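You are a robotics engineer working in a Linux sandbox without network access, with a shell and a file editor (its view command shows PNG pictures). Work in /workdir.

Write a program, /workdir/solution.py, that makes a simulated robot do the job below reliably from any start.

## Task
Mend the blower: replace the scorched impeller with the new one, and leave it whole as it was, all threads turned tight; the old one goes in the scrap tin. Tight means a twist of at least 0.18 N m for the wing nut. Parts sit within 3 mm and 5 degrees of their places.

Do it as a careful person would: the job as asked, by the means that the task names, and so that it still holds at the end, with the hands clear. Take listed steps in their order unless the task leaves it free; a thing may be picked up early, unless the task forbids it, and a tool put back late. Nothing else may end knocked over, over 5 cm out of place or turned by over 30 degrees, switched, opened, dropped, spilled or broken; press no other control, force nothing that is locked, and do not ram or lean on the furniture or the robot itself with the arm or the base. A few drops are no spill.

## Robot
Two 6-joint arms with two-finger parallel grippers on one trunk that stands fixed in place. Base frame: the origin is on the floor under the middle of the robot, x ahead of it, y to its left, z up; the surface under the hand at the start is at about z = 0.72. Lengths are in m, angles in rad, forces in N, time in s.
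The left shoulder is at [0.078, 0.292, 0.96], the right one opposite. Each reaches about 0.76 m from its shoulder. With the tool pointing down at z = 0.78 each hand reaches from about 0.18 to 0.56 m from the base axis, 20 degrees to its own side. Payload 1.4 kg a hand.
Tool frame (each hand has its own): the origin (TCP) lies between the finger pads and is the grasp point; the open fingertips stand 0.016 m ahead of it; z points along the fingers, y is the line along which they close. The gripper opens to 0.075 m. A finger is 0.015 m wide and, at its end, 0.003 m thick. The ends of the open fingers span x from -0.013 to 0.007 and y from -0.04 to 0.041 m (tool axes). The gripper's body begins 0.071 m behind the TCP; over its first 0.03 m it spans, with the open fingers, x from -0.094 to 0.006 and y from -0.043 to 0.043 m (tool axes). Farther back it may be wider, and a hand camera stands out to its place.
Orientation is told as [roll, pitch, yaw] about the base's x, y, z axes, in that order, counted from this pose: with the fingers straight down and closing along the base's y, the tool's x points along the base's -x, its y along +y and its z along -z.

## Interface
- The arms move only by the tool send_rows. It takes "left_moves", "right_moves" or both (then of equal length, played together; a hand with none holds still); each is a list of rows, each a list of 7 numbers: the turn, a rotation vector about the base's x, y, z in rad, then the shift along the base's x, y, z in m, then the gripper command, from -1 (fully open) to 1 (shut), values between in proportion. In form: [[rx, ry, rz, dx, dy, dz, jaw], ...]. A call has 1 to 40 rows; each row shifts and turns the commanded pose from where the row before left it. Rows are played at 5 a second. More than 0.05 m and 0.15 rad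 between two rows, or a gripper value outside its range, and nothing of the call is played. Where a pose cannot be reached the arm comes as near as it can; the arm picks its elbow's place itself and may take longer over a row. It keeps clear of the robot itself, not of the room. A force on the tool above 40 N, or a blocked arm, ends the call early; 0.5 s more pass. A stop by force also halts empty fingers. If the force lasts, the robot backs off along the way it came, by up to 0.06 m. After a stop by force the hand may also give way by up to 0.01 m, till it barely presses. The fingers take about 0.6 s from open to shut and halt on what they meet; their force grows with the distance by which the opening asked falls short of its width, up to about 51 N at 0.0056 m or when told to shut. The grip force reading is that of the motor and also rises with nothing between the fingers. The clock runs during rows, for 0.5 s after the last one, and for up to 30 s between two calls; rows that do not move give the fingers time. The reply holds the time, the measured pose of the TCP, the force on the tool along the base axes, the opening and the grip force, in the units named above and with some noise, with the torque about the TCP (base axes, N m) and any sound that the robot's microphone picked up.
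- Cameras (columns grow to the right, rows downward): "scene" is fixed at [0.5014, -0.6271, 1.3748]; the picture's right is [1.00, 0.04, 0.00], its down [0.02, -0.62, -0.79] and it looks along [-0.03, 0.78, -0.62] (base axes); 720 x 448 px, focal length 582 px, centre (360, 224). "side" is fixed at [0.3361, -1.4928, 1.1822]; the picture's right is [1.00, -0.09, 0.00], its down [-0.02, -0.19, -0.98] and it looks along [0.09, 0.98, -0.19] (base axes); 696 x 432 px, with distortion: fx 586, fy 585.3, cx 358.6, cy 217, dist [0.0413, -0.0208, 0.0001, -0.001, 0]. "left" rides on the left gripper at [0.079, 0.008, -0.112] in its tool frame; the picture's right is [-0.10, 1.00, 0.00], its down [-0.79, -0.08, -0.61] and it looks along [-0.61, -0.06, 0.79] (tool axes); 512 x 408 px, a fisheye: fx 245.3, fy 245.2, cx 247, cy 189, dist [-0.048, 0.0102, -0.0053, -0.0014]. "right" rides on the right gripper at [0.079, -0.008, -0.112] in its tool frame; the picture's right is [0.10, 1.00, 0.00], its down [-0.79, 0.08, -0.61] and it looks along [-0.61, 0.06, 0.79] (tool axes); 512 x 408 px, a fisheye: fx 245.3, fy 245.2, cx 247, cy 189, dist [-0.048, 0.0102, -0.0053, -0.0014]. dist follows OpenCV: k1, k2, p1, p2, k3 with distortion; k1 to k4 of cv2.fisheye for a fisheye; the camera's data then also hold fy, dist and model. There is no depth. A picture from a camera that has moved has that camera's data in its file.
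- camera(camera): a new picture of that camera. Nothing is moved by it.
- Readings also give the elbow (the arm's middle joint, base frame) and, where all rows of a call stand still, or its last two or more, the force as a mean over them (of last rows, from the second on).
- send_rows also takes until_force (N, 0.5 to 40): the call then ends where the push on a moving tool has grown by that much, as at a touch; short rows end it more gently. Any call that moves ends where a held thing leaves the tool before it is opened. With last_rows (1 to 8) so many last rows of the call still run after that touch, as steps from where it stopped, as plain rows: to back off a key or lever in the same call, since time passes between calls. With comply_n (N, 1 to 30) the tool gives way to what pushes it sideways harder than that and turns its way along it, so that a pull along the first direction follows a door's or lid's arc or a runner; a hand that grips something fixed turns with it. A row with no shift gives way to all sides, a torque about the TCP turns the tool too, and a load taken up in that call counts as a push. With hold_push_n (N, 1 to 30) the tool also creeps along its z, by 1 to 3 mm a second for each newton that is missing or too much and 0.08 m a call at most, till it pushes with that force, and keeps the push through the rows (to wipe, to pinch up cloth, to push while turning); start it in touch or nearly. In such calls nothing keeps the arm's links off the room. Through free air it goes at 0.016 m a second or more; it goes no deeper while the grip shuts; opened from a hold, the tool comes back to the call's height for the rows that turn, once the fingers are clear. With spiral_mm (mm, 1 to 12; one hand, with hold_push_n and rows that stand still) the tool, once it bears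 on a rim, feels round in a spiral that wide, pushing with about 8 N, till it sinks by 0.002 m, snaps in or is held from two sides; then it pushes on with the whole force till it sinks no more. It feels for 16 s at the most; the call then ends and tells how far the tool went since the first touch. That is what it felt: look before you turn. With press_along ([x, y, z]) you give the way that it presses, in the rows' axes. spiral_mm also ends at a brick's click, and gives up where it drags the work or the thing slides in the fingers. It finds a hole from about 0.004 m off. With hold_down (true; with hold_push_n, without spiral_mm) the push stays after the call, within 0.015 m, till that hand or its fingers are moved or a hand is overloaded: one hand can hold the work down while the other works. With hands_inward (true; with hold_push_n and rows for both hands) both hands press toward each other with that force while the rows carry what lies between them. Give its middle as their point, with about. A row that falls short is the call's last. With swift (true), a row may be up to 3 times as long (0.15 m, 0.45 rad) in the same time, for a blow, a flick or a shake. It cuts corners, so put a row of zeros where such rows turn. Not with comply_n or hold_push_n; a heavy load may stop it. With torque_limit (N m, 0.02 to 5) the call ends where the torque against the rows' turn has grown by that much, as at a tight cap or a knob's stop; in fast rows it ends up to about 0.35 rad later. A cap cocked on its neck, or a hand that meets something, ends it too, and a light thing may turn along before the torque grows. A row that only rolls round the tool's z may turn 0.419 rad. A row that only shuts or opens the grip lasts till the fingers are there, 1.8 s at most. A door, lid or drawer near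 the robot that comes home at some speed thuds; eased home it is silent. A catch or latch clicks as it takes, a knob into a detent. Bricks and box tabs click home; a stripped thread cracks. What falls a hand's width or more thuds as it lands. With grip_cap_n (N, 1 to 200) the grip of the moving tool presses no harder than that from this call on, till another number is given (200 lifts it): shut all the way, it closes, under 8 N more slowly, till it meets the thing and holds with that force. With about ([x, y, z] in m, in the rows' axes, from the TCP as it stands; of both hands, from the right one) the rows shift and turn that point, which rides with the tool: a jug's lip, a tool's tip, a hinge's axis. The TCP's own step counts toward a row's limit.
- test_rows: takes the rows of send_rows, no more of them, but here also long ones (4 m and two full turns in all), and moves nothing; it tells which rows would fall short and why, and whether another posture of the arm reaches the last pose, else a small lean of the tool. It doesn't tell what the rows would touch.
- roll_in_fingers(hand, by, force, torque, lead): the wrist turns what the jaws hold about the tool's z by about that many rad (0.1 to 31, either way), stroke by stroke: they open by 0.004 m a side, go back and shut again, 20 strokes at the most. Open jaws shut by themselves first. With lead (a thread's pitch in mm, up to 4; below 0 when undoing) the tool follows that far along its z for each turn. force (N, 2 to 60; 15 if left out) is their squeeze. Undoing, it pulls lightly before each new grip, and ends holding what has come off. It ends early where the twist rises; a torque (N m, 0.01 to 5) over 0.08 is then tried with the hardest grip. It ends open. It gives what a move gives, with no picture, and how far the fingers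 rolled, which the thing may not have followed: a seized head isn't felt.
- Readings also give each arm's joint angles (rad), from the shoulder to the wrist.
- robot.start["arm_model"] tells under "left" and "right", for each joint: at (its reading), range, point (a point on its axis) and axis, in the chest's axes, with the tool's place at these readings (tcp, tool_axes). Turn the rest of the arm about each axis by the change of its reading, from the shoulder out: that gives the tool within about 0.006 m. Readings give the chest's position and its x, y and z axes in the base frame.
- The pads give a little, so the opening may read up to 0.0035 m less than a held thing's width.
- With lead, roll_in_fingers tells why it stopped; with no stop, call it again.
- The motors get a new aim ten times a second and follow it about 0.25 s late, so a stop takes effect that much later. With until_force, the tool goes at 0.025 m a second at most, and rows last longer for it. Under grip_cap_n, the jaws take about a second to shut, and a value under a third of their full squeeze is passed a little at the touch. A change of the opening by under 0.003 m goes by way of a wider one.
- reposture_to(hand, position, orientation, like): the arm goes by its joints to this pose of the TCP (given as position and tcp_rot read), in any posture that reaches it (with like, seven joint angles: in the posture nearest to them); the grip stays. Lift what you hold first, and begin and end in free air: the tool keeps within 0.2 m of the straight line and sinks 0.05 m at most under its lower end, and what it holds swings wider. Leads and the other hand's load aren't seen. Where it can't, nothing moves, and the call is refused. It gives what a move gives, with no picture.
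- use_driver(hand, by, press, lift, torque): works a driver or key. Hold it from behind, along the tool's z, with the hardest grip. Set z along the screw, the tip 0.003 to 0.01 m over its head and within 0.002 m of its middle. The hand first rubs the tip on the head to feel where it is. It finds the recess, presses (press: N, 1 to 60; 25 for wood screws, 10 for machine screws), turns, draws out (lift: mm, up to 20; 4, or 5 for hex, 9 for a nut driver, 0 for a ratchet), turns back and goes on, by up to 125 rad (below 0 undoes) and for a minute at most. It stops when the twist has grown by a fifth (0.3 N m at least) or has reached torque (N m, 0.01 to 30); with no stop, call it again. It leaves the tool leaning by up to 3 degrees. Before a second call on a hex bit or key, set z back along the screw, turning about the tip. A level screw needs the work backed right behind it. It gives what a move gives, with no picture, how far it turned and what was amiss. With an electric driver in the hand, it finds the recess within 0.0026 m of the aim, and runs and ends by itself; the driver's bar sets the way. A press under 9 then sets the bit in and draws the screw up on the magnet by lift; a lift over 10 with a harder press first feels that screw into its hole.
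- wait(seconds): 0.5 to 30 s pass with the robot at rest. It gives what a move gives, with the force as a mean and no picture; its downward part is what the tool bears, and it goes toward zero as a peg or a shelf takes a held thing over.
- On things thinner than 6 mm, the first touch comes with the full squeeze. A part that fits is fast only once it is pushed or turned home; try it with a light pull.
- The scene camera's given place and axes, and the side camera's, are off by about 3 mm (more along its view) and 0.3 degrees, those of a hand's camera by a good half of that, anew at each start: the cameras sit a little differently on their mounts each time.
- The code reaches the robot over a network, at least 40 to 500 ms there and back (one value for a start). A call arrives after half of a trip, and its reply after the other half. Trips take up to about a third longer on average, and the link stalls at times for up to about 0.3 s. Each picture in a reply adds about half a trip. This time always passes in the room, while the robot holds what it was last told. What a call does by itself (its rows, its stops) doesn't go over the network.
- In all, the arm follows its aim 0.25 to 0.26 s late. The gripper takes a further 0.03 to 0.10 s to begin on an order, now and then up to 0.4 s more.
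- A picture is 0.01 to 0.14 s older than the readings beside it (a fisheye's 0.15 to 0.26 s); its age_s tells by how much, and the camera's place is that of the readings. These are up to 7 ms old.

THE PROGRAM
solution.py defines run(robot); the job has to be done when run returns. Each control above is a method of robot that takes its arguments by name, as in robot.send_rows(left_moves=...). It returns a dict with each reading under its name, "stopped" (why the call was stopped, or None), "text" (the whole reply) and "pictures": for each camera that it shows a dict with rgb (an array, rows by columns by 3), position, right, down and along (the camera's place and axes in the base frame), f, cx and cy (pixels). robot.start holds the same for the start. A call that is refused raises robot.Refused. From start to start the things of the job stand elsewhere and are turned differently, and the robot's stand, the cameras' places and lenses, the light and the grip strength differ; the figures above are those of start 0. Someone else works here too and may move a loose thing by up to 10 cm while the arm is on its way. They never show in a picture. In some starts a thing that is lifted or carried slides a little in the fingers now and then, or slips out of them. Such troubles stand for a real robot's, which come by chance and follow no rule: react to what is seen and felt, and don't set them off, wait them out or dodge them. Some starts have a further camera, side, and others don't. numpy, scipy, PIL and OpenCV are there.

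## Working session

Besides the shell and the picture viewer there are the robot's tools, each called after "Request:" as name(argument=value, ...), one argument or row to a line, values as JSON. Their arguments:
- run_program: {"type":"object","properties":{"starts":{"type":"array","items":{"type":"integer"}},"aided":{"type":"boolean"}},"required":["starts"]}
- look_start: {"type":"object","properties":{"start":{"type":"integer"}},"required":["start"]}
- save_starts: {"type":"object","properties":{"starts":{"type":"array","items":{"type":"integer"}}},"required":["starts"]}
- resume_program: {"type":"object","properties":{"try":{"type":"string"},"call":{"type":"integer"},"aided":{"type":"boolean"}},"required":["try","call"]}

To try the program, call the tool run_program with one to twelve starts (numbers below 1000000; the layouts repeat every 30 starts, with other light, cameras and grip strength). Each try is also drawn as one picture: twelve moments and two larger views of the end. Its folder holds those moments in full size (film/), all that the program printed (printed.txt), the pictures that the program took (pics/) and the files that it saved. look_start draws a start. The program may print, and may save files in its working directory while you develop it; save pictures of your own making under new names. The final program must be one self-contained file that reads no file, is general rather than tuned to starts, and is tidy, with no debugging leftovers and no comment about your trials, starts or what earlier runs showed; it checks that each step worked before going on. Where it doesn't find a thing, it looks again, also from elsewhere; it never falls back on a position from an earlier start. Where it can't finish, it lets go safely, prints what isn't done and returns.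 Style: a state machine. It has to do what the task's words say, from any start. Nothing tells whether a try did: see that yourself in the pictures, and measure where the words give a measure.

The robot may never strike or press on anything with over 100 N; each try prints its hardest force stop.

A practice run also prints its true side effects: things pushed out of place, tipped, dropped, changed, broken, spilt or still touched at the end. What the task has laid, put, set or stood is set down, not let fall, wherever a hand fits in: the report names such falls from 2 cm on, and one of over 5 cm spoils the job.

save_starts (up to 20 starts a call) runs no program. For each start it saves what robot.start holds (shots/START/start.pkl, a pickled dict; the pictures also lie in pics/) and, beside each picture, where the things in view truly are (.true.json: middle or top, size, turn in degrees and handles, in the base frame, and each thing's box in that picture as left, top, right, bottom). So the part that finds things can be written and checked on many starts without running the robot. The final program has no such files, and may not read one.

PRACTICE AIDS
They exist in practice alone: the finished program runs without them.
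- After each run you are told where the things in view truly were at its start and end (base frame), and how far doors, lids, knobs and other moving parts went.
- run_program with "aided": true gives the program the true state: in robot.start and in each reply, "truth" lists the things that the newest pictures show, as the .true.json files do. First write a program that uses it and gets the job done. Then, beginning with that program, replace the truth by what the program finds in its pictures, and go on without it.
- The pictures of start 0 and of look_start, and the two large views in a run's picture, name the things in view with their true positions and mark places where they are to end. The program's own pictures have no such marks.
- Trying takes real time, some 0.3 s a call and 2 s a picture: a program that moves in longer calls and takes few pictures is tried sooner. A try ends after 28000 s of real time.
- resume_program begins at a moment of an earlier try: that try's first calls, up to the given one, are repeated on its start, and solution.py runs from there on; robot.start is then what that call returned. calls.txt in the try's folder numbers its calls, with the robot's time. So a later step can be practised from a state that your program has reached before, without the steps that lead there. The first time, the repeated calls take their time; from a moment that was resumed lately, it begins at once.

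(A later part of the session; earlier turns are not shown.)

View /workdir/runs/052_start106/film.png

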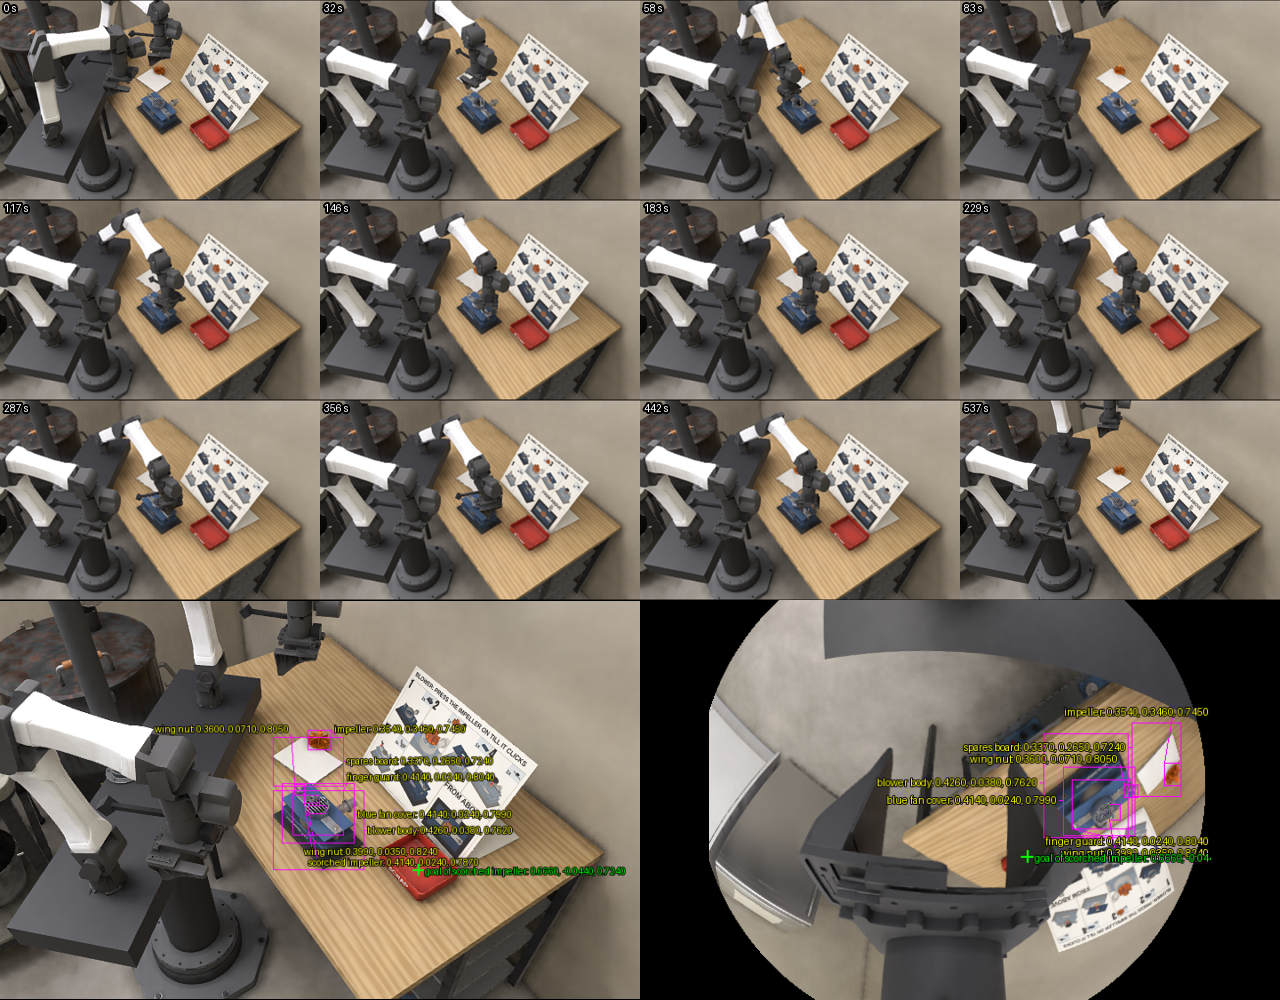

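```bash
cd /workdir; cat src/e_table.py; cat src/g_hand.py
```

```text
# ---------------------------------------------------------------- room on the table

TRAVEL = TABLE + 0.112
HAND = 0.001 * np.array([[x, side * y, z] for side in (-1, 1) for x, y, z in (
    (0, 30, 16), (-53, 40, -50), (-94, 0, -71), (-94, 43, -71), (-94, 43, -110), (-45, 43, -90), (100, 25, -100))])
BLOWER_BOXES = [Box(0, 0.008, 0.105, 0.062), Box(0, 0.084, 0.086, 0.046), Box(0, 0.096, 0.03, 0.03),
                *around(2, 0, Placed(shift(0.017, 0.07, 0), Box(0.04, 0.07, 0.015, 0.031)))]


def copies(points, places, yaws):
    """Points turned by each of the yaws and moved to each of the places."""
    (x, y, z), cos, sin = points.T, np.cos(yaws)[:, None], np.sin(yaws)[:, None]
    return np.stack([cos * x - sin * y, sin * x + cos * y, z + 0 * cos], -1) + places[:, None]


class Table:
    """A map of the bare table top, with the leaflet that stands on it."""

    CELL = 0.005

    def __init__(self, pictures, blower):
        self.places, self.blower = level_grid([0.42, 0.25, TABLE], 0.6, self.CELL), blower
        bare = np.zeros(self.places.shape[:2], np.uint8)
        for picture in pictures:
            rgb, seen = picture.from_above(self.places)
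            bare |= seen & (share(rgb, 'wood') > 0.5)
        bare = cv2.morphologyEx(bare, cv2.MORPH_OPEN, disc(1))
        _, patches, sizes, _ = cv2.connectedComponentsWithStats(bare)
        if len(sizes) < 2:
            raise Trouble('there is no bare table in sight')
        bare = np.uint8(patches == 1 + sizes[1:, cv2.CC_STAT_AREA].argmax())
        top = cv2.fillConvexPoly(0 * bare, cv2.convexHull(cv2.findNonZero(bare)), 1)
        self.room, self.inland = (cv2.distanceTransform(free, cv2.DIST_L2, 5) * self.CELL for free in (bare, top))
        self.beam = Thing('robot\'s cross-beam', [Box(-0.12, 0.12, 0.12, 0.43, 'dark')], 'grey', np.pi)
        self.beam.pose = shift(0.04, 0, TABLE + 0.11)
        self.leaflet = Thing('leaflet', [Box(-0.15, 0.15, 0.21, 0.04, 'light')], 'grey', 2 * np.pi)
        self.leaflet.pose = self.leaflet_foot(np.float32(bare)) @ frame(rot([-0.47, 0, 0]), [0, 0.007, 0.113])

    def leaflet_foot(self, bare):
        """The pose of the leaflet's foot: a covered oblong with bare table before it and at its ends."""
        found = []
        for yaw in np.radians(np.arange(0, 360, 3)):
            x, y, _ = (level_grid([0, 0, 0], 0.27, self.CELL) @ rot(UP * yaw)).transpose(2, 0, 1)
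            inside = (abs(x) < 0.205) & (abs(y) < 0.092)
            front, ends = (abs(x) < 0.205) & (abs(y + 0.11) < 0.01), (abs(abs(x) - 0.225) < 0.01) & (abs(y) < 0.092)
            kernel = np.float32(front / front.sum() + ends / ends.sum() - 4 * inside / inside.sum())
            scores = cv2.filter2D(bare, -1, kernel, borderType=cv2.BORDER_CONSTANT)
            scores *= (self.places - self.blower.pose[:3, 3]) @ towards(yaw + np.pi / 2) > 0.15
            found.append((scores.max(), flat(*self.places.reshape(-1, 3)[scores.argmax()], yaw)))
        return max(found, key=first)[1]

    def least(self, distances, places):
        """The least of a map's values over each row of places."""
        return sample(distances, (places - self.places[0, 0])[..., 1::-1] / self.CELL).min(-1)

    def hand_room(self, hands):
        """How well each row of points on a hand keeps clear of the leaflet, the blower and the robot."""
        leaflet, blower, beam = (thing.distance(thing.pose, hands).min(-1)
                                 for thing in (self.leaflet, self.blower, self.beam))
        room = np.minimum(leaflet, 0.06) + 2 * np.minimum(leaflet - 0.025, 0) + np.minimum(blower, 0.03)
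        return np.where((beam < 0.03) | (leaflet <= 0), -1, room)

    def finger_room(self, pose, opening):
        """How far the open hand stays from the blower; below zero where it would meet it."""
        edges = np.linspace(FINGER[:, None], FINGER[None], 5).reshape(-1, 3) + [0, opening / 2, 0]
        points = carry(inv(self.blower.pose) @ pose, np.vstack([edges, edges * [1, -1, 1], HAND[HAND[:, 2] < -0.06]]))
        return min(np.maximum(box.corners.min(0) - points, points - box.corners.max(0)).max(1).min()
                   for box in BLOWER_BOXES)

    def headroom(self, places):
        """How far a hand that travels over these places stays from the leaflet, measured from its axis."""
        return self.leaflet.distance(self.leaflet.pose, places * [1, 1, 0] + TRAVEL * UP)

    def spot_for(self, part, base, taken):
        """The best pose to set a part down in, clear of the (thing, pose) pairs that are taken."""
        places = self.places[::2, ::2][self.room[::2, ::2] > 0.01]
        places = places[(abs(np.linalg.norm((places - base)[:, :2], axis=1) - 0.36) < 0.13) & (places[:, 0] > 0.22)]
        if not len(places):
            raise Trouble('there is no bare table in reach')
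        rolls = np.tile([0, -0.4, 0.4, -0.8, 0.8, -1.2, 1.2], len(places))
        places = np.repeat(places, 7, 0)
        yaws = np.arctan2(places[:, 1] - base[1], places[:, 0] - base[0]) + rolls
        outline = np.array(list(product(np.linspace(-1, 1, 9), np.linspace(-1, 1, 5), [0])))
        covered = copies(outline * np.maximum(part.half, 0.02), places, yaws - part.grip.turn)
        room = np.min([self.least(self.room, covered)]
                      + [thing.distance(pose, covered).min(1) for thing, pose in taken], 0)
        hands = copies(carry(hand_at(part.grip.height * UP, 0, 0.3), HAND), places, yaws)
        offsets = places - self.blower.pose[:3, 3]
        way = places[:, None] - np.linspace(0, 0.7, 6)[:, None] * offsets[:, None]
        score = (3 * np.minimum(room, 0.03) + 2 * self.hand_room(hands) + np.minimum(self.headroom(way).min(1), 0.14)
                 + 0.3 * np.minimum(self.least(self.inland, covered), 0.08)
                 + 1.5 * np.minimum(self.beam.distance(self.beam.pose, way).min(1), 0.17)
                 - 0.04 * np.linalg.norm(offsets, axis=1) - 0.006 * abs(rolls))
        best = np.argmax(score - (room < 0.006))
        if room[best] < 0.006:
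            raise Trouble(f'there is no room for the {part.name}')
        return flat(*places[best], yaws[best] - part.grip.turn)


# ---------------------------------------------------------------- handling parts

TIP_CORNER = np.array([0.005, 0, 0.016])
PECKS = [(0, 0), (0, 0)] + [(radius * np.cos(angle), radius * np.sin(angle)) for radius in (0.0022, 0.004)
                            for angle in np.radians([0, 180, 60, 240, 120, 300])]


class Hand:
    """Picks parts up, sets them down and fits them."""

    def __init__(self, arm, eyes):
        self.arm, self.eyes, self.width = arm, eyes, 0.0
        self.tried = []

    def feel_cover(self):
        """Touches the cover, which tells where the fingertips are in the camera's view."""
        arm, eyes = self.arm, self.eyes
        corners = [np.array([x, y, 0.074]) for x in (-0.051, 0.051) for y in (-0.03, 0.03)]
        corner = min(corners, key=lambda corner: norm(carry(eyes.blower.pose, corner) - arm.base))
        arm.follow([0.02])
        for height in (0.03, 0.012):
            point = carry(eyes.blower.pose, corner)
            goal = hand_at(point, arm.bearing(point), 0.3)
            self.eyes.travel(above(goal, height))
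            eyes.see_blower()
        met = arm.descend(goal)
        if met is None or met > 0.008 or not eyes.see_blower():
            raise Trouble('the cover was not felt where it was seen')
        arm.calibration.feel(TIP_CORNER, 0.074)
        arm.go(above(goal, 0.03))

    def easiest(self, poses):
        """Of several poses of the tool, the one in reach with the most room and the least roll."""
        poses = [pose for pose in poses if self.arm.reaches(pose) and self.arm.reaches(above(pose, 0.03), 0)]
        if not poses:
            return None
        room = self.eyes.table.hand_room(np.array([carry(pose, HAND) for pose in poses]))
        best = np.argmax(room - 0.01 * abs(np.array([self.arm.roll(pose) for pose in poses])))
        return poses[best] if room[best] > -0.5 else None

    def stance(self, part):
        """A part's pose, taken as level unless it is clearly tilted."""
        pose = self.eyes.where(part)
        return levelled(pose) if slant(pose) < 0.09 else pose

    def drawback(self, part, goal):
        """How much speaks against one of several grips: the blower close by, and tries like it that have failed."""
        if len(part.grip.askews) == 1:
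            return 0
        tries = sum(apart(goal, pose) < 0.02 and norm(rotvec((inv(goal) @ pose)[:3, :3])) < 0.3 for pose in self.tried)
        return max(0.004 - self.eyes.table.finger_room(goal, part.grip.opening), 0) + 0.008 * tries

    def grip_for(self, part, leans):
        """The tool's pose for a grip, in the part's axes: the first in reach that has the least drawback."""
        pose, choices = self.stance(part), []
        for lean, askew in product((*leans, 0.1, 0.5, -0.1, 0.7, -0.35, 0.9), part.grip.askews):
            grip = hand_at([part.grip.offset, 0, part.grip.height], part.grip.turn + askew, lean)
            goal = self.easiest([alike @ grip for alike in part.alike(pose)])
            if goal is not None:
                choices.append((self.drawback(part, goal), inv(pose) @ goal))
                if choices[-1][0] == 0:
                    break
        if not choices:
            raise Trouble(f'the {part.name} is out of reach')
        return min(choices, key=first)[1]

    def approach(self, part, leans):
        """Brings the open fingers just above a part, following it if it has moved; returns the grip's pose."""
        self.arm.follow([part.grip.opening])
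        grip, height = self.grip_for(part, leans), 0.06
        for _ in range(6):
            self.eyes.travel(above(self.stance(part) @ grip, height))
            moved = self.eyes.find(part)
            goal = self.stance(part) @ grip
            turn = wrap(tool_yaw(goal) - tool_yaw(self.arm.pose()))
            if height < 0.03 and moved < 0.005 and abs(turn) < 0.2 and self.arm.reaches(goal, 0.003):
                return goal
            grip, height = self.grip_for(part, leans), 0.06 if moved > 0.015 else 0.021
        raise Trouble(f'the {part.name} could not be followed')

    def close_in(self, part, goal):
        """Lowers the open fingers round a part; returns whether it is then seen between them."""
        arm, grip = self.arm, part.grip
        arm.go(above(goal, 0.014), step=0.01)
        arm.settle(above(goal, 0.014))
        if grip.ledge is not None:
            gap = carry(goal, TIP_CORNER)[2] - self.eyes.where(part)[2, 3] - grip.ledge
            met = arm.descend(above(goal, -gap))
            if met is None or met > 0.011:
                raise Trouble(f'the {part.name} was not felt where it was seen')
            goal = above(goal, met)
            if part.state == 'loose':
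                part.pose = above(part.pose, met)
        level = self.eyes.where(part)[2, 3]
        arm.go(goal, step=0.008)
        if grip.ledge is None and norm(arm.miss()) > 0.006 + 0.004 * arm.stretch(goal):
            raise Trouble(f'the fingers met something at the {part.name}')
        arm.settle(goal)
        moved = self.eyes.find(part)
        if part.state == 'loose':
            self.eyes.set_height(part, level)
        return moved < 0.005

    def pick(self, part, leans=(0.2, 0.35, 0.5)):
        for _ in range(2):
            self.tried.append(self.approach(part, leans))
            if self.close_in(part, self.tried[-1]):
                break
            self.rise(0.04)
        else:
            raise Trouble(f'the {part.name} has moved')
        self.close_on(part)
        self.lift(part, 0.045)

    def close_on(self, part):
        if abs(self.arm.shut() - part.grip.width) > 0.003:
            raise Trouble(f'the grip on the {part.name} missed')
        self.tried.clear()
        self.take_over(part)

    def take_over(self, part):
        """Notes that a part now moves with the hand, midway between the fingers."""
        local = inv(self.arm.pose()) @ self.eyes.where(part)
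        local[1, 3] -= carry(local, part.grip.height * UP)[1]
        part.state, part.pose, self.width = 'held', inv(self.arm.calibration.seat) @ local, self.arm.read('width')

    def holds(self):
        return abs(self.arm.read('width') - self.width) < 0.004

    def lift(self, part, height):
        arm, start = self.arm, self.arm.pose()
        arm.go(arm.nearest(above(start, height)), step=0.008)
        if not self.holds():
            raise Trouble(f'the {part.name} did not come along')
        if arm.miss()[2] < -0.015:
            arm.go(start, step=0.008)
            self.let_go(part)
            raise Trouble(f'the {part.name} is stuck')
        self.eyes.look()

    def rise(self, height):
        self.arm.go(self.arm.nearest(above(self.arm.pose(), height)), step=0.015)

    def withdraw(self):
        """Opens the fingers and rises clear of everything."""
        here = self.arm.nearest(self.arm.pose(), 0)
        self.arm.follow([here, min(self.arm.read('width') + 0.03, 0.075)])
        self.rise(max(0.02, TRAVEL + 0.016 - here[2, 3]))

    def holding(self, part, pose):
        """The tool's pose that puts the held part in this one."""
        return pose @ inv(self.arm.calibration.seat @ part.pose)

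    def putting(self, part, pose):
        """The tool's pose that puts the held part in this pose, the same way round if that is feasible."""
        goals = [self.holding(part, alike) for alike in part.alike(pose)]
        goal = self.easiest(goals[:1] if part.period > 1 else goals)
        goal = self.easiest(goals) if goal is None else goal
        if goal is None:
            raise Trouble(f'the place for the {part.name} is out of reach')
        return goal

    def let_go(self, part, wider=0.02):
        """Eases the push on a held part that rests on something, and opens the fingers."""
        arm = self.arm
        here = arm.pose()
        arm.follow([here, here])
        part.state, part.pose = 'loose', self.eyes.where(part)
        arm.follow([min(arm.read('width') + wider, 0.075)])

    def set_down(self, part):
        arm, spot = self.arm, self.eyes.spot_for(part)
        if part in self.eyes.nuts:
            spot = spot @ flat(0, 0, 0, -wrap(tool_yaw(self.holding(part, np.eye(4))), np.pi) / 2)
        self.eyes.travel(above(self.putting(part, spot), 0.04))
        self.eyes.look()
        met = arm.descend(self.putting(part, spot), 0.016)
        if met is None or met > 0.014 or not self.holds():
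            self.eyes.shunned.append((part, spot))
            part.spot = None
            raise Trouble(f'the {part.name} did not come to rest on the table')
        self.let_go(part)
        self.rise(0.06)

    def set_down_here(self, part):
        """Lowers a held part on whatever is below it."""
        if self.arm.descend(above(self.arm.pose(), TABLE - self.eyes.where(part)[2, 3]), 0.016) is None:
            raise Trouble(f'there is nothing under the {part.name}')
< truncated lines 291-336 >
...ink.heard = ''
            met = arm.descend(goal)
            if part is eyes.new and met is not None and met < 0.008:
                arm.go(above(goal, met - 0.016), step=0.004, learn=False)
                met = arm.pose()[2, 3] - goal[2, 3] if 'snap' in arm.link.heard else None
            elif part is eyes.new and met is not None and met < 0.022:
                eyes.set_height(part, eyes.blower.pose[2, 3] + SHAFT_TOP)
            if not self.holds():
                raise Trouble(f'the {part.name} slipped')
            if met is not None and met < 0.0045:
                self.let_go(part)
                self.rise(0.05)
                return
            arm.go(above(arm.pose(), 0.015), step=0.008)
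        raise Trouble(f'the {part.name} does not go into its place')


# ---------------------------------------------------------------- turning the guard over

class Helper:
    """The right arm; it keeps out of the way, but rolls the guard over in the air if that has landed on its back."""

    MEETING, SLOPE, BANK = np.array([0.33, 0.14, TABLE + 0.215]), 0.3, -0.22

    def __init__(self, link, eyes, hand):
        self.arm, self.eyes, self.hand = Arm(link, 'right'), eyes, hand
        self.aim, self.bearing = self.MEETING, self.arm.bearing(self.MEETING)
        self.rest = hand_at(self.arm.base + [0.16, 0, TABLE + 0.245], 0, 0)
        self.ready = hand_at(self.arm.base + 0.28 * towards(self.bearing) + (TABLE + 0.24) * UP, self.bearing, 0.4)
        slope = frame(rot(UP * self.bearing) @ rot([0, self.SLOPE, 0]) @ rot([self.BANK, 0, 0]), self.MEETING)
        self.guard_pose = slope @ flat(0, 0, -Guard.HEIGHT / 2, np.pi / 2)

    def pinch(self, back, roll):
        """The tool's pose, nearly level, with the fingertips this far short of the middle of the guard's drum."""
        return hand_at(self.aim, self.bearing, np.pi / 2 - self.SLOPE) @ flat(0, 0, -back, roll + self.BANK)

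    def take_aim(self):
        """Closes in on the upturned guard by this arm's own camera, since the two arms do not agree well."""
        self.aim, pictures = self.MEETING, []
        for back, roll in ((0.1, 0), (0.1, -np.pi / 4), (0.1, -np.pi / 2), (0.055, -np.pi / 2)):
            self.arm.go(self.pinch(back, roll))
            pictures.append(self.arm.look())
            if len(pictures) > 2:
                upturned = shift(*self.aim - self.MEETING) @ self.guard_pose @ frame(TOOL_DOWN, Guard.HEIGHT * UP)
                self.aim = carry(aloft(pictures, upturned), Guard.HEIGHT / 2 * UP)

    def holds(self):
        return abs(self.arm.read('width') - Guard.HEIGHT) < 0.004

    def receive(self, guard):
        """Takes the guard by its drum from the left hand, which holds it by its strap."""
        self.eyes.travel(self.hand.putting(guard, self.guard_pose))
        for _ in range(2):
            self.eyes.look()
            self.hand.arm.go(self.hand.putting(guard, self.guard_pose), step=0.01)
        self.arm.go(0.075, self.ready)
        self.take_aim()
        self.arm.go(self.pinch(0, -np.pi / 2), step=0.01)
        self.arm.settle(self.pinch(0, -np.pi / 2))
        self.arm.shut()
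        if not self.holds():
            raise Trouble(f'the right hand\'s grip on the {guard.name} missed')
        self.hand.let_go(guard)
        self.hand.rise(0.04)

    def hand_back(self, guard):
        """Rolls the guard half a turn, with the left hand aside, and lets that hand take it."""
        left, aside = self.hand.arm, self.MEETING + 0.1 * towards(self.bearing) + 0.045 * UP
        self.eyes.travel(hand_at(aside, left.bearing(aside), 0.35))
        self.arm.go(self.pinch(0, np.pi / 2))
        guard.lay(False)
        guard.pose, pictures = self.guard_pose, []
        for side, height in ((-1, 0.08), (-1, 0.06), (1, 0.06), (1, 0.035)):
            grip = hand_at((guard.grip.height + 0.002) * UP, side * guard.grip.turn, 0.1)
            self.eyes.travel(above(guard.pose @ grip, height))
            pictures.append(self.eyes.look())
            if len(pictures) > 2:
                guard.pose = aloft(pictures, guard.pose)
        left.go(guard.grip.opening, above(guard.pose @ grip, 0.025), guard.pose @ grip, step=0.008)
        left.settle(guard.pose @ grip)
        self.hand.close_on(guard)
        self.retire()

    def retire(self):
        """Lets go, draws back and goes to rest."""
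        here = self.arm.pose()
        if here[2, 2] > -0.7:
            self.arm.go(0.075, self.arm.nearest(here @ shift(0, 0, -0.08)), step=0.012)
            self.arm.go(self.ready)
        if apart(here, self.rest) > 0.01 or abs(here - self.rest).max() > 0.1:
            self.arm.go(self.rest)

    def put_down(self, guard):
        """Lowers the guard on bare table in this arm's reach, and slips the fingers off it."""
        arm, spot = self.arm, self.eyes.free_spot(guard, self.arm.base + [0.04, 0, 0])[:3, 3]
        goal = arm.nearest(hand_at(spot + 0.02 * UP, arm.bearing(spot), 0.8) @ flat(0, 0, 0, np.pi / 2))
        arm.travel(above(goal, 0.07), self.MEETING[2])
        arm.descend(goal, 0.05)
        arm.go(Guard.HEIGHT + 0.012, arm.nearest(arm.pose() @ shift(0, 0, -0.04)), step=0.01)
        arm.go(arm.nearest(above(arm.pose(), 0.16)))


# ---------------------------------------------------------------- turning wing nuts

class Spanner:
    """Turns wing nuts stroke by stroke; a nut's pose keeps count of its height and of its wings' way."""

    OPEN, TIGHT = 0.046, 0.4
    STROKES = [(np.pi, 0.3, 0.012), (np.pi / 2, 0.3, 0.012), (np.pi / 2, 0.4, 0.01), (np.pi / 2, 0.5, 0.004)]

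    def __init__(self, arm, eyes, hand):
        self.arm, self.eyes, self.hand = arm, eyes, hand
        self.trim = 0.0

    def stroke_for(self, nut):
        """The longest stroke, and the hand's lean for it, that the arm reaches at a nut's stud."""
        foot = (self.eyes.blower.pose @ nut.home)[:3, 3]
        bearing = self.arm.bearing(foot)
        for span, lean, margin in self.STROKES:
            ends = product((bearing - span / 2 - 0.06, bearing + span / 2 + 0.06), (foot, foot + 0.02 * UP))
            if all(self.arm.reaches(hand_at(point, yaw, lean), margin) for yaw, point in ends):
                return span, lean
        raise Trouble('a wing nut is out of reach')

    def swing(self, nut, angle, rise, step, **options):
        """Turns the hand about a nut's stud; returns whether a torque limit stopped it."""
        stud, start = (self.eyes.blower.pose @ nut.home)[:3, 3], self.arm.goal
        poses = [above(turned(start, stud, angle * s), rise * s) for s in easing(abs(angle) / step)]
        with suppress(Slip):
            return self.arm.follow(poses, swift=step > 0.15, **options)
        return False

    def note(self, nut, angle=0.0):
        """Counts a turn of a gripped nut, and takes its wings' way from the fingers' opening."""
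        wings = tool_yaw(self.arm.pose()) + (np.pi / 2 if self.arm.read('width') > 0.02 else 0)
        height = np.clip(nut.pose[2, 3] + angle / (2 * np.pi) * PITCH, nut.home[2, 3], FREE_NUT)
        nut.pose = flat(*nut.home[:2, 3], height, wings - heading(self.eyes.blower.pose))

    def grip_pose(self, nut, way):
        """The tool's pose for a stroke: low on the boss, or on the wing tips and well above the strap's edge."""
        span, lean = self.stroke_for(nut)
        pose = self.eyes.where(nut)
        limit = self.arm.bearing(pose[:3, 3]) - way * (span / 2 + 0.06)
        yaw = limit + way * (way * (heading(pose) - limit) % span)
        lowest = nut.home[2, 3] + nut.grip.height + 0.005 * abs(np.sin(yaw - heading(pose)))
        tips = max(lowest, nut.pose[2, 3] + 0.0014) + self.trim
        return hand_at(carry(self.eyes.blower.pose, [*nut.home[:2, 3], tips]), yaw, lean)

    def has_hold(self, nut):
        """Whether the fingers are on a nut's boss or on its wing tips."""
        width = self.arm.read('width')
        return abs(width - nut.grip.width) < 0.003 or abs(width - 0.033) < 0.004

    def grip(self, nut, way):
        """Takes hold of a nut on its stud, for a stroke that way."""
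        arm, widths = self.arm, []
        for twist in (0, 0, np.pi / 4, np.pi / 4, np.pi / 4, np.pi / 4):
            goal, here = self.grip_pose(nut, way), arm.pose()
            arm.follow([here, self.OPEN])
            if apart(goal, here) > 0.015:
                for height in (0.05, 0.022):
                    self.eyes.travel(above(self.grip_pose(nut, way), height))
                    if not self.eyes.see_blower() and height > 0.03:
                        raise Trouble('the blower is not where it was')
                arm.go(above(self.grip_pose(nut, way), 0.004), step=0.008)
            else:
                arm.follow([above(here, 0.002), above(here, 0.004)])
                self.swing(nut, arm.roll(goal) - arm.roll(here), goal[2, 3] - here[2, 3], 0.3)
            self.eyes.see_blower()
            goal = self.grip_pose(nut, way)
            arm.go(goal, step=0.004)
            arm.settle(goal)
            widths.append(arm.shut())
            if self.has_hold(nut):
                return self.note(nut)
            self.trim = np.clip(self.trim + 0.0008 * np.sign(widths[-1] - nut.grip.width), -0.0025, 0.0025)
            nut.pose = nut.pose @ flat(0, 0, 0, twist)
        if max(widths) < 0.008:
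            nut.state, nut.pose, self.trim = 'loose', self.eyes.where(nut), 0.0
            raise Trouble('a wing nut is gone from its stud')
        raise Trouble('the fingers find no hold on a wing nut')

    def turn(self, nut, angle, step=0.13, **options):
        """Turns a gripped nut; returns whether a torque limit stopped it."""
        before = self.arm.roll(self.arm.pose())
        stopped = self.swing(nut, angle, angle / (2 * np.pi) * PITCH, step, **options)
        if nut.state == 'fitted':
            self.note(nut, self.arm.roll(self.arm.pose()) - before)
        return stopped

    def room(self, nut, way):
        """How far the hand can still turn that way."""
        return self.stroke_for(nut)[0] / 2 - way * self.arm.roll(self.arm.goal)

    def comes_free(self):
        """Tries a gripped nut with a light pull."""
        here = self.arm.pose()
        with suppress(Slip):
            self.arm.go(above(here, 0.01), step=0.005, learn=False)
        if self.hand.holds() and self.arm.pose()[2, 3] - here[2, 3] > 0.005:
            return True
        self.arm.follow([here, here])
        return False

    def stays_on(self, nut):
        """Whether a nut that was in the hand stays on its stud; from then on it counts as fitted."""
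        pose = inv(self.eyes.blower.pose) @ self.eyes.where(nut)
        if apart(pose, nut.home) > 0.007 or pose[2, 3] > FREE_NUT + 0.012 or (self.hand.holds() and self.comes_free()):
            return False
        nut.state, nut.pose = 'fitted', flat(*nut.home[:2, 3], FREE_NUT - PITCH / 2 * self.hand.holds(), heading(pose))
        return True

    def undo(self, nut):
        """Unscrews a nut and lifts it off."""
        for _ in range(int(9 * 2 * np.pi / self.stroke_for(nut)[0])):
            self.grip(nut, 1)
            self.turn(nut, self.room(nut, 1), 0.13 if nut.pose[2, 3] < nut.home[2, 3] + 0.0003 else 0.3)
            if nut.pose[2, 3] > FREE_NUT - 0.0007 and self.has_hold(nut):
                self.hand.take_over(nut)
                if not self.stays_on(nut):
                    self.hand.lift(nut, 0.02)
                    return
        raise Trouble('a wing nut does not come off')

    def pick(self, nut):
        """Picks a nut up for its stud; one that needs an odd lean is only moved into the open."""
        lean = self.stroke_for(nut)[1]
        self.hand.pick(nut, [lean])
        if abs(np.arcsin(self.hand.holding(nut, np.eye(4))[2, 0]) + lean) > 0.25:
            self.hand.set_down(nut)
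            raise Trouble('a wing nut was hard to get at, and has been moved into the open')

    def start(self, nut):
        """Sets a held nut on its stud and turns it till the thread takes."""
        arm, eyes, span = self.arm, self.eyes, self.stroke_for(nut)[0]

        def on_stud(x=0.0, y=0.0):
            stud = carry(eyes.blower.pose, [*nut.home[:2, 3], FREE_NUT])
            yaw = arm.bearing(stud) + span / 2
            upright = self.hand.holding(nut, np.eye(4))
            return flat(*stud, yaw) @ flat(x, y, 0, -tool_yaw(upright)) @ upright

        self.eyes.travel(above(on_stud(), 0.035))
        if not eyes.see_blower():
            raise Trouble('the blower is not where it was')
        for x, y in PECKS:
            arm.go(above(on_stud(x, y), 0.011), step=0.01)
            eyes.see_blower()
            goal = on_stud(x, y)
            arm.go(above(goal, 0.006), step=0.004)
            arm.settle(above(goal, 0.006))
            met = arm.descend(goal, 0.004)
            if met is not None and -0.003 < met < 0.004:
                arm.follow([above(goal, min(met, 0.001) - 0.004)] * 2)
                self.turn(nut, -span)
                if self.stays_on(nut):
                    return
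                self.swing(nut, span, 0.002, 0.3)
            else:
                arm.go(above(arm.pose(), 0.012), step=0.006)
            if not self.hand.holds():
                raise Trouble('a wing nut slipped')
        raise Trouble('a wing nut does not take its thread')

    def draws_tight(self, nut):
        """Turns a gripped nut on in short steps; returns whether two twists running show that it is tight."""
        twists = []
        while self.room(nut, -1) > 0 and (len(twists) < 2 or max(twists[-2:]) > 0.2):
            self.turn(nut, -0.12)
            twists.append(abs(self.arm.read('moment')[2]))
            if len(twists) > 1 and min(twists[-2:]) >= self.TIGHT:
                return True
        return False

    def stroke_ends_tight(self, nut):
        while self.turn(nut, -self.room(nut, -1), torque_limit=0.2):
            if self.draws_tight(nut):
                return True
            if self.room(nut, -1) < 0.1:
                break
        return False

    def tighten(self, nut):
        """Screws a nut on till it is tight; a twist before the last turn counts only if new grips meet it too."""
        twists = 0
        for _ in range(int(9 * 2 * np.pi / self.stroke_for(nut)[0])):
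            self.grip(nut, -1)
            twists = twists + 1 if self.stroke_ends_tight(nut) else 0
            if twists >= (1 if nut.pose[2, 3] < nut.home[2, 3] + PITCH / 8 else 3):
                break
            self.trim = min(self.trim + 0.001 * (twists > 0), 0.0025)
        else:
            raise Trouble('a wing nut does not get tight')
        if nut.pose[2, 3] > nut.home[2, 3] + 2 * PITCH:
            self.undo(nut)
            raise Trouble('a wing nut binds before it is down')
        print(f'The wing nut is tight, at a twist of {abs(self.arm.read("moment")[2]):.2f} N m.')
        here = self.arm.pose()
        self.arm.follow([here, here, self.OPEN])
        self.hand.rise(0.04)
```

```bash
cd /workdir; cat src/f_eyes.py; ls runs/052_start106 runs/052_start106/pics | head -60
```

```text
# ---------------------------------------------------------------- keeping track of the things

TILTS = [(0, 0, 0), (0.02, 0, 0), (0.015, 0, 0.3), (0.015, 0, -0.3), (0.015, 0.35, 0), (0.015, -0.35, 0)]


def agreed(fitters, pose, spread):
    """Fits a pose to one picture after the other; returns its support, how many pictures show it, and the pose."""
    support = views = 0
    for fitter in fitters:
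        fit = fitter.fit(inv(fitter.picture.pose) @ pose, spread, 10, 0.05)
        if fit.good > max(15, 0.3 * fit.seen):
            pose, views = fitter.picture.pose @ fit.pose, views + (fit.good > 0.36 * fit.seen)
            spread = np.linalg.inv(np.linalg.inv(spread) + fit.information) + doubt(0.02, 0.02, 0.003, 0.003)
        support += fit.good ** 2 / fit.seen
    return support, views, pose


def aloft(pictures, pose):
    """The pose of the guard in the other hand, from a rough one; several views must agree."""
    fitters, found = [EdgeFit(picture, Guard().shapes) for picture in pictures], []
    for picture, fitter in zip(pictures, fitters):
        fit = fitter.fit(inv(picture.pose) @ pose, doubt(0.07, 0.1, 0.025, 0.025), 75, 0.15)
        found.append(agreed(fitters, picture.pose @ fit.pose, doubt(0.04, 0.04, 0.006, 0.006)))
    _, views, pose = max(found, key=first)
    if views < 2:
        raise Trouble('the finger guard was not seen in the other hand')
    return pose


class Eyes:
    """Finds and follows the things with the working hand's camera."""

    def __init__(self, arm):
        self.arm, self.calibration = arm, arm.calibration
        self.blower, self.tin, self.table = make_blower(), make_tin(), None
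        self.nuts, self.guard, self.cover = [make_nut(1), make_nut(-1)], Guard(), make_cover()
        self.old = make_impeller('scorched impeller', 'brown', 'any', None)
        self.new = make_impeller('new impeller', 'orange', 'orange', 0.018)
        self.new.state, self.new.pose = 'loose', None
        self.parts = [self.cover, self.guard, *self.nuts, self.old, self.new]
        self.aside, self.shunned = -0.17, []

    def held(self):
        return next((part for part in self.parts if part.state == 'held'), None)

    def where(self, thing):
        """A thing's pose in the base frame."""
        if thing.state == 'fitted':
            return self.blower.pose @ thing.pose
        return self.arm.camera() @ thing.pose if thing.state == 'held' else thing.pose

    def set_height(self, part, height):
        """Moves a part along the line of sight to the height at which it was felt."""
        pose, camera = self.where(part), self.arm.camera()
        ray = (pose - camera)[:3, 3]
        pose = shift(*ray * (height - pose[2, 3]) / ray[2]) @ pose
        part.pose = inv(camera) @ pose if part.state == 'held' else pose

    def look(self):
        """A picture; a part in the hand is measured in it and then masked."""
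        picture, part = self.arm.look(), self.held()
        if part and part not in self.nuts:
            self.follow(picture, part)
        for shape in part.shapes if part else ():
            picture.hide(carry(part.pose, shape.corners))
        return picture

    def follow(self, picture, part):
        """Measures a part in the hand, where it may have sunk and turned."""
        spread = doubt(0.01 if part.may_tilt else 0.003, 0.04, 0.0006, 0.003)
        across = inv(self.calibration.seat @ part.pose)[:3, 1]
        spread[3:, 3:] += np.outer(across, across) * 0.0015 ** 2
        fitter, weight = EdgeFit(picture, part.shapes), np.linalg.inv(spread)
        fit = fitter.refine(part.pose, part.pose, weight)
        if fit.good < 0.6 * fit.seen:
            slides = product(np.linspace(0, 0.012, 4), np.linspace(-0.14, 0.14, 5))
            slid = max((fitter.refine(part.pose @ flat(0, 0, -drop, yaw), part.pose, weight) for drop, yaw in slides),
                       key=lambda fit: fit.good)
            fit = slid if slid.good > 1.15 * fit.good else fit
        if fit.good > max(20, 0.3 * fit.seen):
            part.pose = fit.pose

    def fitter(self, picture, thing):
        """An edge fit for a thing; the blower's takes in the parts that are on it."""
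        shapes = list(thing.shapes)
        for part in self.parts if thing is self.blower else ():
            if part.state == 'fitted':
                shapes += [Placed(part.pose, shape, mute=part is not self.cover) for shape in part.shapes]
            elif part is self.cover and part.state == 'loose' and apart(part.pose, self.calibration.blower) < 0.1:
                shapes += [Placed(part.home, shape, mute=True) for shape in part.shapes]
        return EdgeFit(picture, shapes)

    def see_blower(self, picture=None, reach=30):
        """Corrects the arm's calibration by a view of the blower; returns how well it was seen, 0 if not at all."""
        picture = picture or self.look()
        seen = self.calibration.observe(self.fitter(picture, self.blower), reach)
        picture.pose, self.blower.pose = self.arm.camera(), self.calibration.blower
        return seen

    def hover(self, point, height, roll=0.0, lean=0.2):
        pose = hand_at([*point[:2], TABLE + height], self.arm.bearing(point) + roll, lean)
        return self.arm.nearest(shift(*-0.02 * towards(self.arm.bearing(point))) @ pose)

    def travel(self, goal):
        """Goes as near to a goal as the arm reaches, over the things on the table and round the leaflet."""
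        part, table, goal = self.held(), self.table, self.arm.nearest(goal)
        height, here = TRAVEL + (part.grip.height if part else 0), self.arm.pose()
        if table and apart(here, goal) > 0.15:
            way = here[:3, 3] + np.linspace(0.25, 0.75, 5)[:, None] * (goal - here)[:3, 3]
            room = table.headroom(way)
            if room.min() < 0.13:
                point = way[room.argmin()] - (0.15 - room.min()) * towards(heading(table.leaflet.pose) + np.pi / 2)
                turn = self.arm.bearing(point) - self.arm.bearing(goal[:3, 3])
                via = turned(frame(goal[:3, :3], [*point[:2], height + 0.016]), point, turn)
                self.arm.travel(self.arm.nearest(via), height)
        self.arm.travel(goal, height)

    def views_of(self, thing):
        """Pictures of the place where a thing is taken to be, from those sides where the hand has room."""
        for roll in (0, -0.9, 0.9):
            pose = self.hover(thing.pose[:3, 3], 0.15, roll)
            if self.table.leaflet.distance(self.table.leaflet.pose, carry(pose, HAND)).min() > 0.02:
                self.travel(pose)
                yield self.look()

    def sweep(self):
        """Pictures of the whole table from above, from other places than the last time."""
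        pictures = []
        for bearing in np.radians([-25, -45, -5, 15, 40, 65]) + self.aside:
            point = self.arm.base + 0.25 * towards(bearing) + (TABLE + 0.275) * UP
            self.arm.travel(hand_at(point, bearing, 0.28 - 0.12 * bearing), point[2] - 0.01)
            pictures.append(self.look())
            if self.blower.pose is not None and abs(self.arm.bearing(self.blower.pose[:3, 3]) - bearing) < 0.6:
                self.see_blower(pictures[-1])
        self.aside = 0 if self.aside else -0.17
        return pictures

    def confirm(self, picture, thing, pose):
        """A thing's pose by its edges, from a rough one, and the share of them that bears it out."""
        spread = doubt(0.08 if thing.may_tilt else 0.03 if slant(pose) > 0.06 else 0.003, 0.1, 0.005, 0.004)
        starts = [pose]
        if thing is self.tin:
            spread, starts = doubt(0.01, 0.1, 0.01, 0.001), [pose, pose @ flat(0, 0, 0, np.pi / 2)]
        elif thing is self.blower:
            spread = doubt(0.03, 0.1, 0.015, 0.015)
        fitter = self.fitter(picture, thing)
        fits = [fitter.fit(inv(picture.pose) @ start, spread, 10, 0.05) for start in starts]
        return max(((fit.good / fit.seen * (fit.good > 15), picture.pose @ fit.pose) for fit in fits), key=first)

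    def sightings(self, picture, thing, middle, reach):
        """Poses of a thing near a middle that its colour and its edges bear out, as (score, pose)."""
        found, alone = [], thing in self.nuts and reach > 0.03
        for score, pose in search(picture, thing, middle, reach, alone):
            if thing in self.nuts:
                clear = all(other.distance(other.pose, pose[:3, 3]) > 0.004
                            for other in self.parts if other is not thing and other.state == 'loose')
                if score > 0.42 + 0.12 * alone and clear:
                    found.append((score, pose))
            elif score > 0.4:
                borne, pose = self.confirm(picture, thing, pose)
                if borne > 0.33:
                    found.append((score * borne, pose))
        return sorted(found, key=first, reverse=True)

    def in_range(self, thing, point):
        return norm((point - self.arm.base)[:2]) < (0.88 if thing is self.tin else 0.7)

    def patches(self, pictures, thing, middles):
        """Pairs of a picture and a middle that it shows; without middles, these cover the table."""
        middles = middles or [middle for middle in level_grid([0.45, 0.2, TABLE], 0.44, 0.22).reshape(-1, 3)
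                              if middle[0] > 0.1 and self.in_range(thing, middle)]
        return [(picture, np.array(middle)) for picture, middle in product(pictures, middles)
                if picture.from_above(level_grid(middle, 0.1, 0.05))[1].any()]

    def candidates(self, pictures, thing, middles=None):
        """Where the thing may stand, near the middles or else anywhere on the table, the likeliest first."""
        found = [sighting for picture, middle in self.patches(pictures, thing, middles)
                 for sighting in self.sightings(picture, thing, middle, 0.12)]
        poses = [pose for _, pose in sorted(found, key=first, reverse=True) if self.in_range(thing, pose[:3, 3])]
        return [pose for i, pose in enumerate(poses) if all(apart(pose, other) > 0.05 for other in poses[:i])]

    def landing(self, pictures, part, middles):
        """The best supported (support, pose) of a part that may lie tilted; several views must agree."""
        fitters, guesses = {picture: EdgeFit(picture, part.shapes) for picture in pictures}, []
        rough = [(score, pose, picture) for picture, middle in self.patches(pictures, part, middles)
                 for score, pose in search(picture, part, middle, 0.15) if self.in_range(part, pose[:3, 3])]
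        for (_, pose, picture), (rise, *tilt) in product(sorted(rough, key=first, reverse=True)[:10], TILTS):
            ray = (pose - picture.pose)[:3, 3]
            start = shift(*ray * rise / ray[2]) @ pose @ frame(rot([*tilt, 0]), 0)
            guesses.append(agreed([fitters[picture]], start, doubt(0.15, 0.1, 0.008, 0.012)) + (picture,))
        found = []
        for _, _, pose, picture in sorted(guesses, key=first, reverse=True)[:6]:
            others = [fitter for fitter in fitters.values() if fitter.picture is not picture]
            found.append(agreed([fitters[picture]] + others, pose, doubt(0.08, 0.05, 0.005, 0.01)))
        found = [(support, pose) for support, views, pose in found if views > 1 and pose[2, 3] > TABLE - 0.012]
        return max(found, key=first, default=(0, None))

    def locate(self, pictures, thing, middles=None):
        """A loose thing's likeliest pose, or None; of the guard it also notes which side is up."""
        if thing is self.tin or thing in self.nuts:
            return next(iter(self.candidates(pictures, thing, middles)), None)
        if thing is not self.guard:
            return self.landing(pictures, thing, middles)[1]
        upright, upturned = (self.landing(pictures, Guard(side), middles) for side in (False, True))
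        thing.lay(upturned[0] > 1.35 * upright[0])
        pose = (upturned if thing.upturned else upright)[1]
        return pose if pose is None or slant(pose) > 0.06 else levelled(pose)

    def find_blower(self):
        """Finds the blower and calibrates the arm by views of it from several sides."""
        before, self.blower.pose, calibration = self.blower.pose, None, self.calibration
        for pose in self.candidates(self.sweep(), self.blower)[:3]:
            pose = pose if before is None else self.blower.same_way(pose, before)
            known, seen = (calibration.origin, calibration.state.copy(), calibration.spread.copy()), []
            calibration.place_blower(flat(*pose[:2, 3], TABLE, heading(pose)), 0.02, 0.1)
            for view in ((0.2, 0, 0.1), (0.16, 0, 0.3), (0.13, -1.3, 0.2), (0.13, 1.3, 0.2), (0.12, 0, 0)):
                self.arm.travel(self.hover(calibration.blower[:3, 3], *view), TABLE + (0.12 if seen else 0.26))
                seen.append(self.see_blower(reach=60 if len(seen) < 2 else 30))
                if not any(seen):
                    break
            if np.mean(seen[-3:]) > 0.48:
                return
            calibration.origin, calibration.state, calibration.spread = known
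        self.blower.pose = before
        raise Trouble('the blower was not found')

    def find(self, thing):
        """Measures a thing from where the hand is; returns how far it is from where it was taken to be."""
        before, picture = self.where(thing), self.look()
        if thing.state == 'fitted':
            self.see_blower(picture)
            return apart(self.where(thing), before)
        middle = np.r_[before[:2, 3], TABLE] if thing is self.tin else before[:3, 3]
        if thing in self.nuts:
            found = self.sightings(picture, thing, middle, 0.012) or self.sightings(picture, thing, middle, 0.13)
        else:
            borne, pose = self.confirm(picture, thing, before)
            found = [(0.7 * borne, pose)] if borne > 0.33 else []
            for reach in (0.02, 0.13) if borne < 0.62 else ():
                found += self.sightings(picture, thing, middle, reach)
        if not found:
            raise Trouble(f'the {thing.name} is not where it was')
        return self.note(thing, max(found, key=first)[1])

    def note(self, thing, pose):
        """Keeps a loose thing's new pose; returns how far it has moved."""
        moved, thing.pose = apart(thing.pose, pose), thing.same_way(pose, thing.pose)
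        if moved > 0.025:
            for part in self.parts:
                part.spot = None
        return moved

    def seek(self, thing, pictures):
        """Looks for a loose thing about its last place, on the blower too, and then all over the table."""
        middles = [[*thing.pose[:2, 3], TABLE]]
        if thing is not self.tin and apart(thing.pose, self.blower.pose) < 0.2:
            middles.append(carry(self.blower.pose, (thing.home[2, 3] + 0.003) * UP))
        pose = self.locate(pictures + list(self.views_of(thing)), thing, middles)
        pose = self.locate(self.sweep(), thing) if pose is None else pose
        if pose is None:
            raise Trouble(f'the {thing.name} was not found')
        self.note(thing, pose)

    def shows_full_tin(self, picture):
        """Whether a picture shows a dark patch amid the tin's red, too broad to be the shade of its wall."""
        rgb, seen = picture.from_above(carry(self.tin.pose, level_grid(0.034 * UP, 0.07, 0.002)[:, 7:-7]))
        if seen.mean() < 0.6 or share(rgb[seen], 'red').mean() < 0.4:
            return False
        dark = seen & (rgb[..., 0] < 0.4 * np.percentile(rgb[seen, 0], 80))
        return cv2.blur(np.float32(dark), (15, 15), borderType=cv2.BORDER_CONSTANT).max() > 0.6

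    def in_tin(self, part):
        return part.state == 'loose' and self.tin.distance(self.tin.pose, [*part.pose[:2, 3], TABLE]) < 0.001

    def in_place(self, part):
        """Whether a part that has just been let go is seen level in its place on the blower."""
        home = self.blower.pose @ part.home
        self.find(part)
        self.set_height(part, home[2, 3])
        return apart(part.pose, home) < 0.004 and slant(part.pose) < 0.07

    def survey(self):
        """Maps the table, finds the tin and the new impeller, and chooses a place for each part that comes off."""
        pictures = self.sweep()
        for roll in (-1.3, 1.3):
            self.arm.travel(self.hover(self.blower.pose[:3, 3], 0.24, roll, 0.1), TABLE + 0.24)
            pictures.append(self.look())
            self.see_blower(pictures[-1])
        self.table = Table(pictures, self.blower)
        for thing in (self.tin, self.new):
            if thing.pose is None:
                thing.pose = next(iter(self.candidates(pictures, thing)), None)
            if thing.pose is None:
                raise Trouble(f'the {thing.name} was not found')
        for part in self.parts:
            part.spot = None
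        for part in (self.cover, self.guard, *self.nuts):
            if part.state == 'fitted':
                self.spot_for(part)

    def free_spot(self, part, base):
        """A place on the table for a part, in the reach of the arm that has this base."""
        others = [other for other in self.parts if other is not part]
        taken = [(other, other.pose) for other in [*others, self.tin, self.blower] if other.state == 'loose']
        taken += [(other, other.spot) for other in others if other.spot is not None]
        return self.table.spot_for(part, base, taken + self.shunned)

    def spot_for(self, part):
        """The place on the table that is kept for a part."""
        if part.spot is None:
            part.spot = self.free_spot(part, self.arm.base)
        return part.spot
runs/052_start106:
calls.txt
film
film.png
pics
printed.txt
solution.py

runs/052_start106/pics:
000_left.json
000_left.png
000_right.json
000_right.png
000_scene.json
000_scene.png
000_side.json
000_side.png
004_left.json
004_left.png
006_left.json
006_left.png
009_left.json
009_left.png
011_left.json
011_left.png
014_left.json
014_left.png
016_left.json
016_left.png
019_left.json
019_left.png
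021_left.json
021_left.png
024_left.json
024_left.png
027_left.json
027_left.png
029_left.json
029_left.png
033_left.json
033_left.png
036_left.json
036_left.png
041_left.json
041_left.png
045_left.json
045_left.png
047_left.json
047_left.png
050_left.json
050_left.png
052_left.json
052_left.png
055_left.json
055_left.png
057_left.json
057_left.png
060_left.json
060_left.png
063_left.json
```

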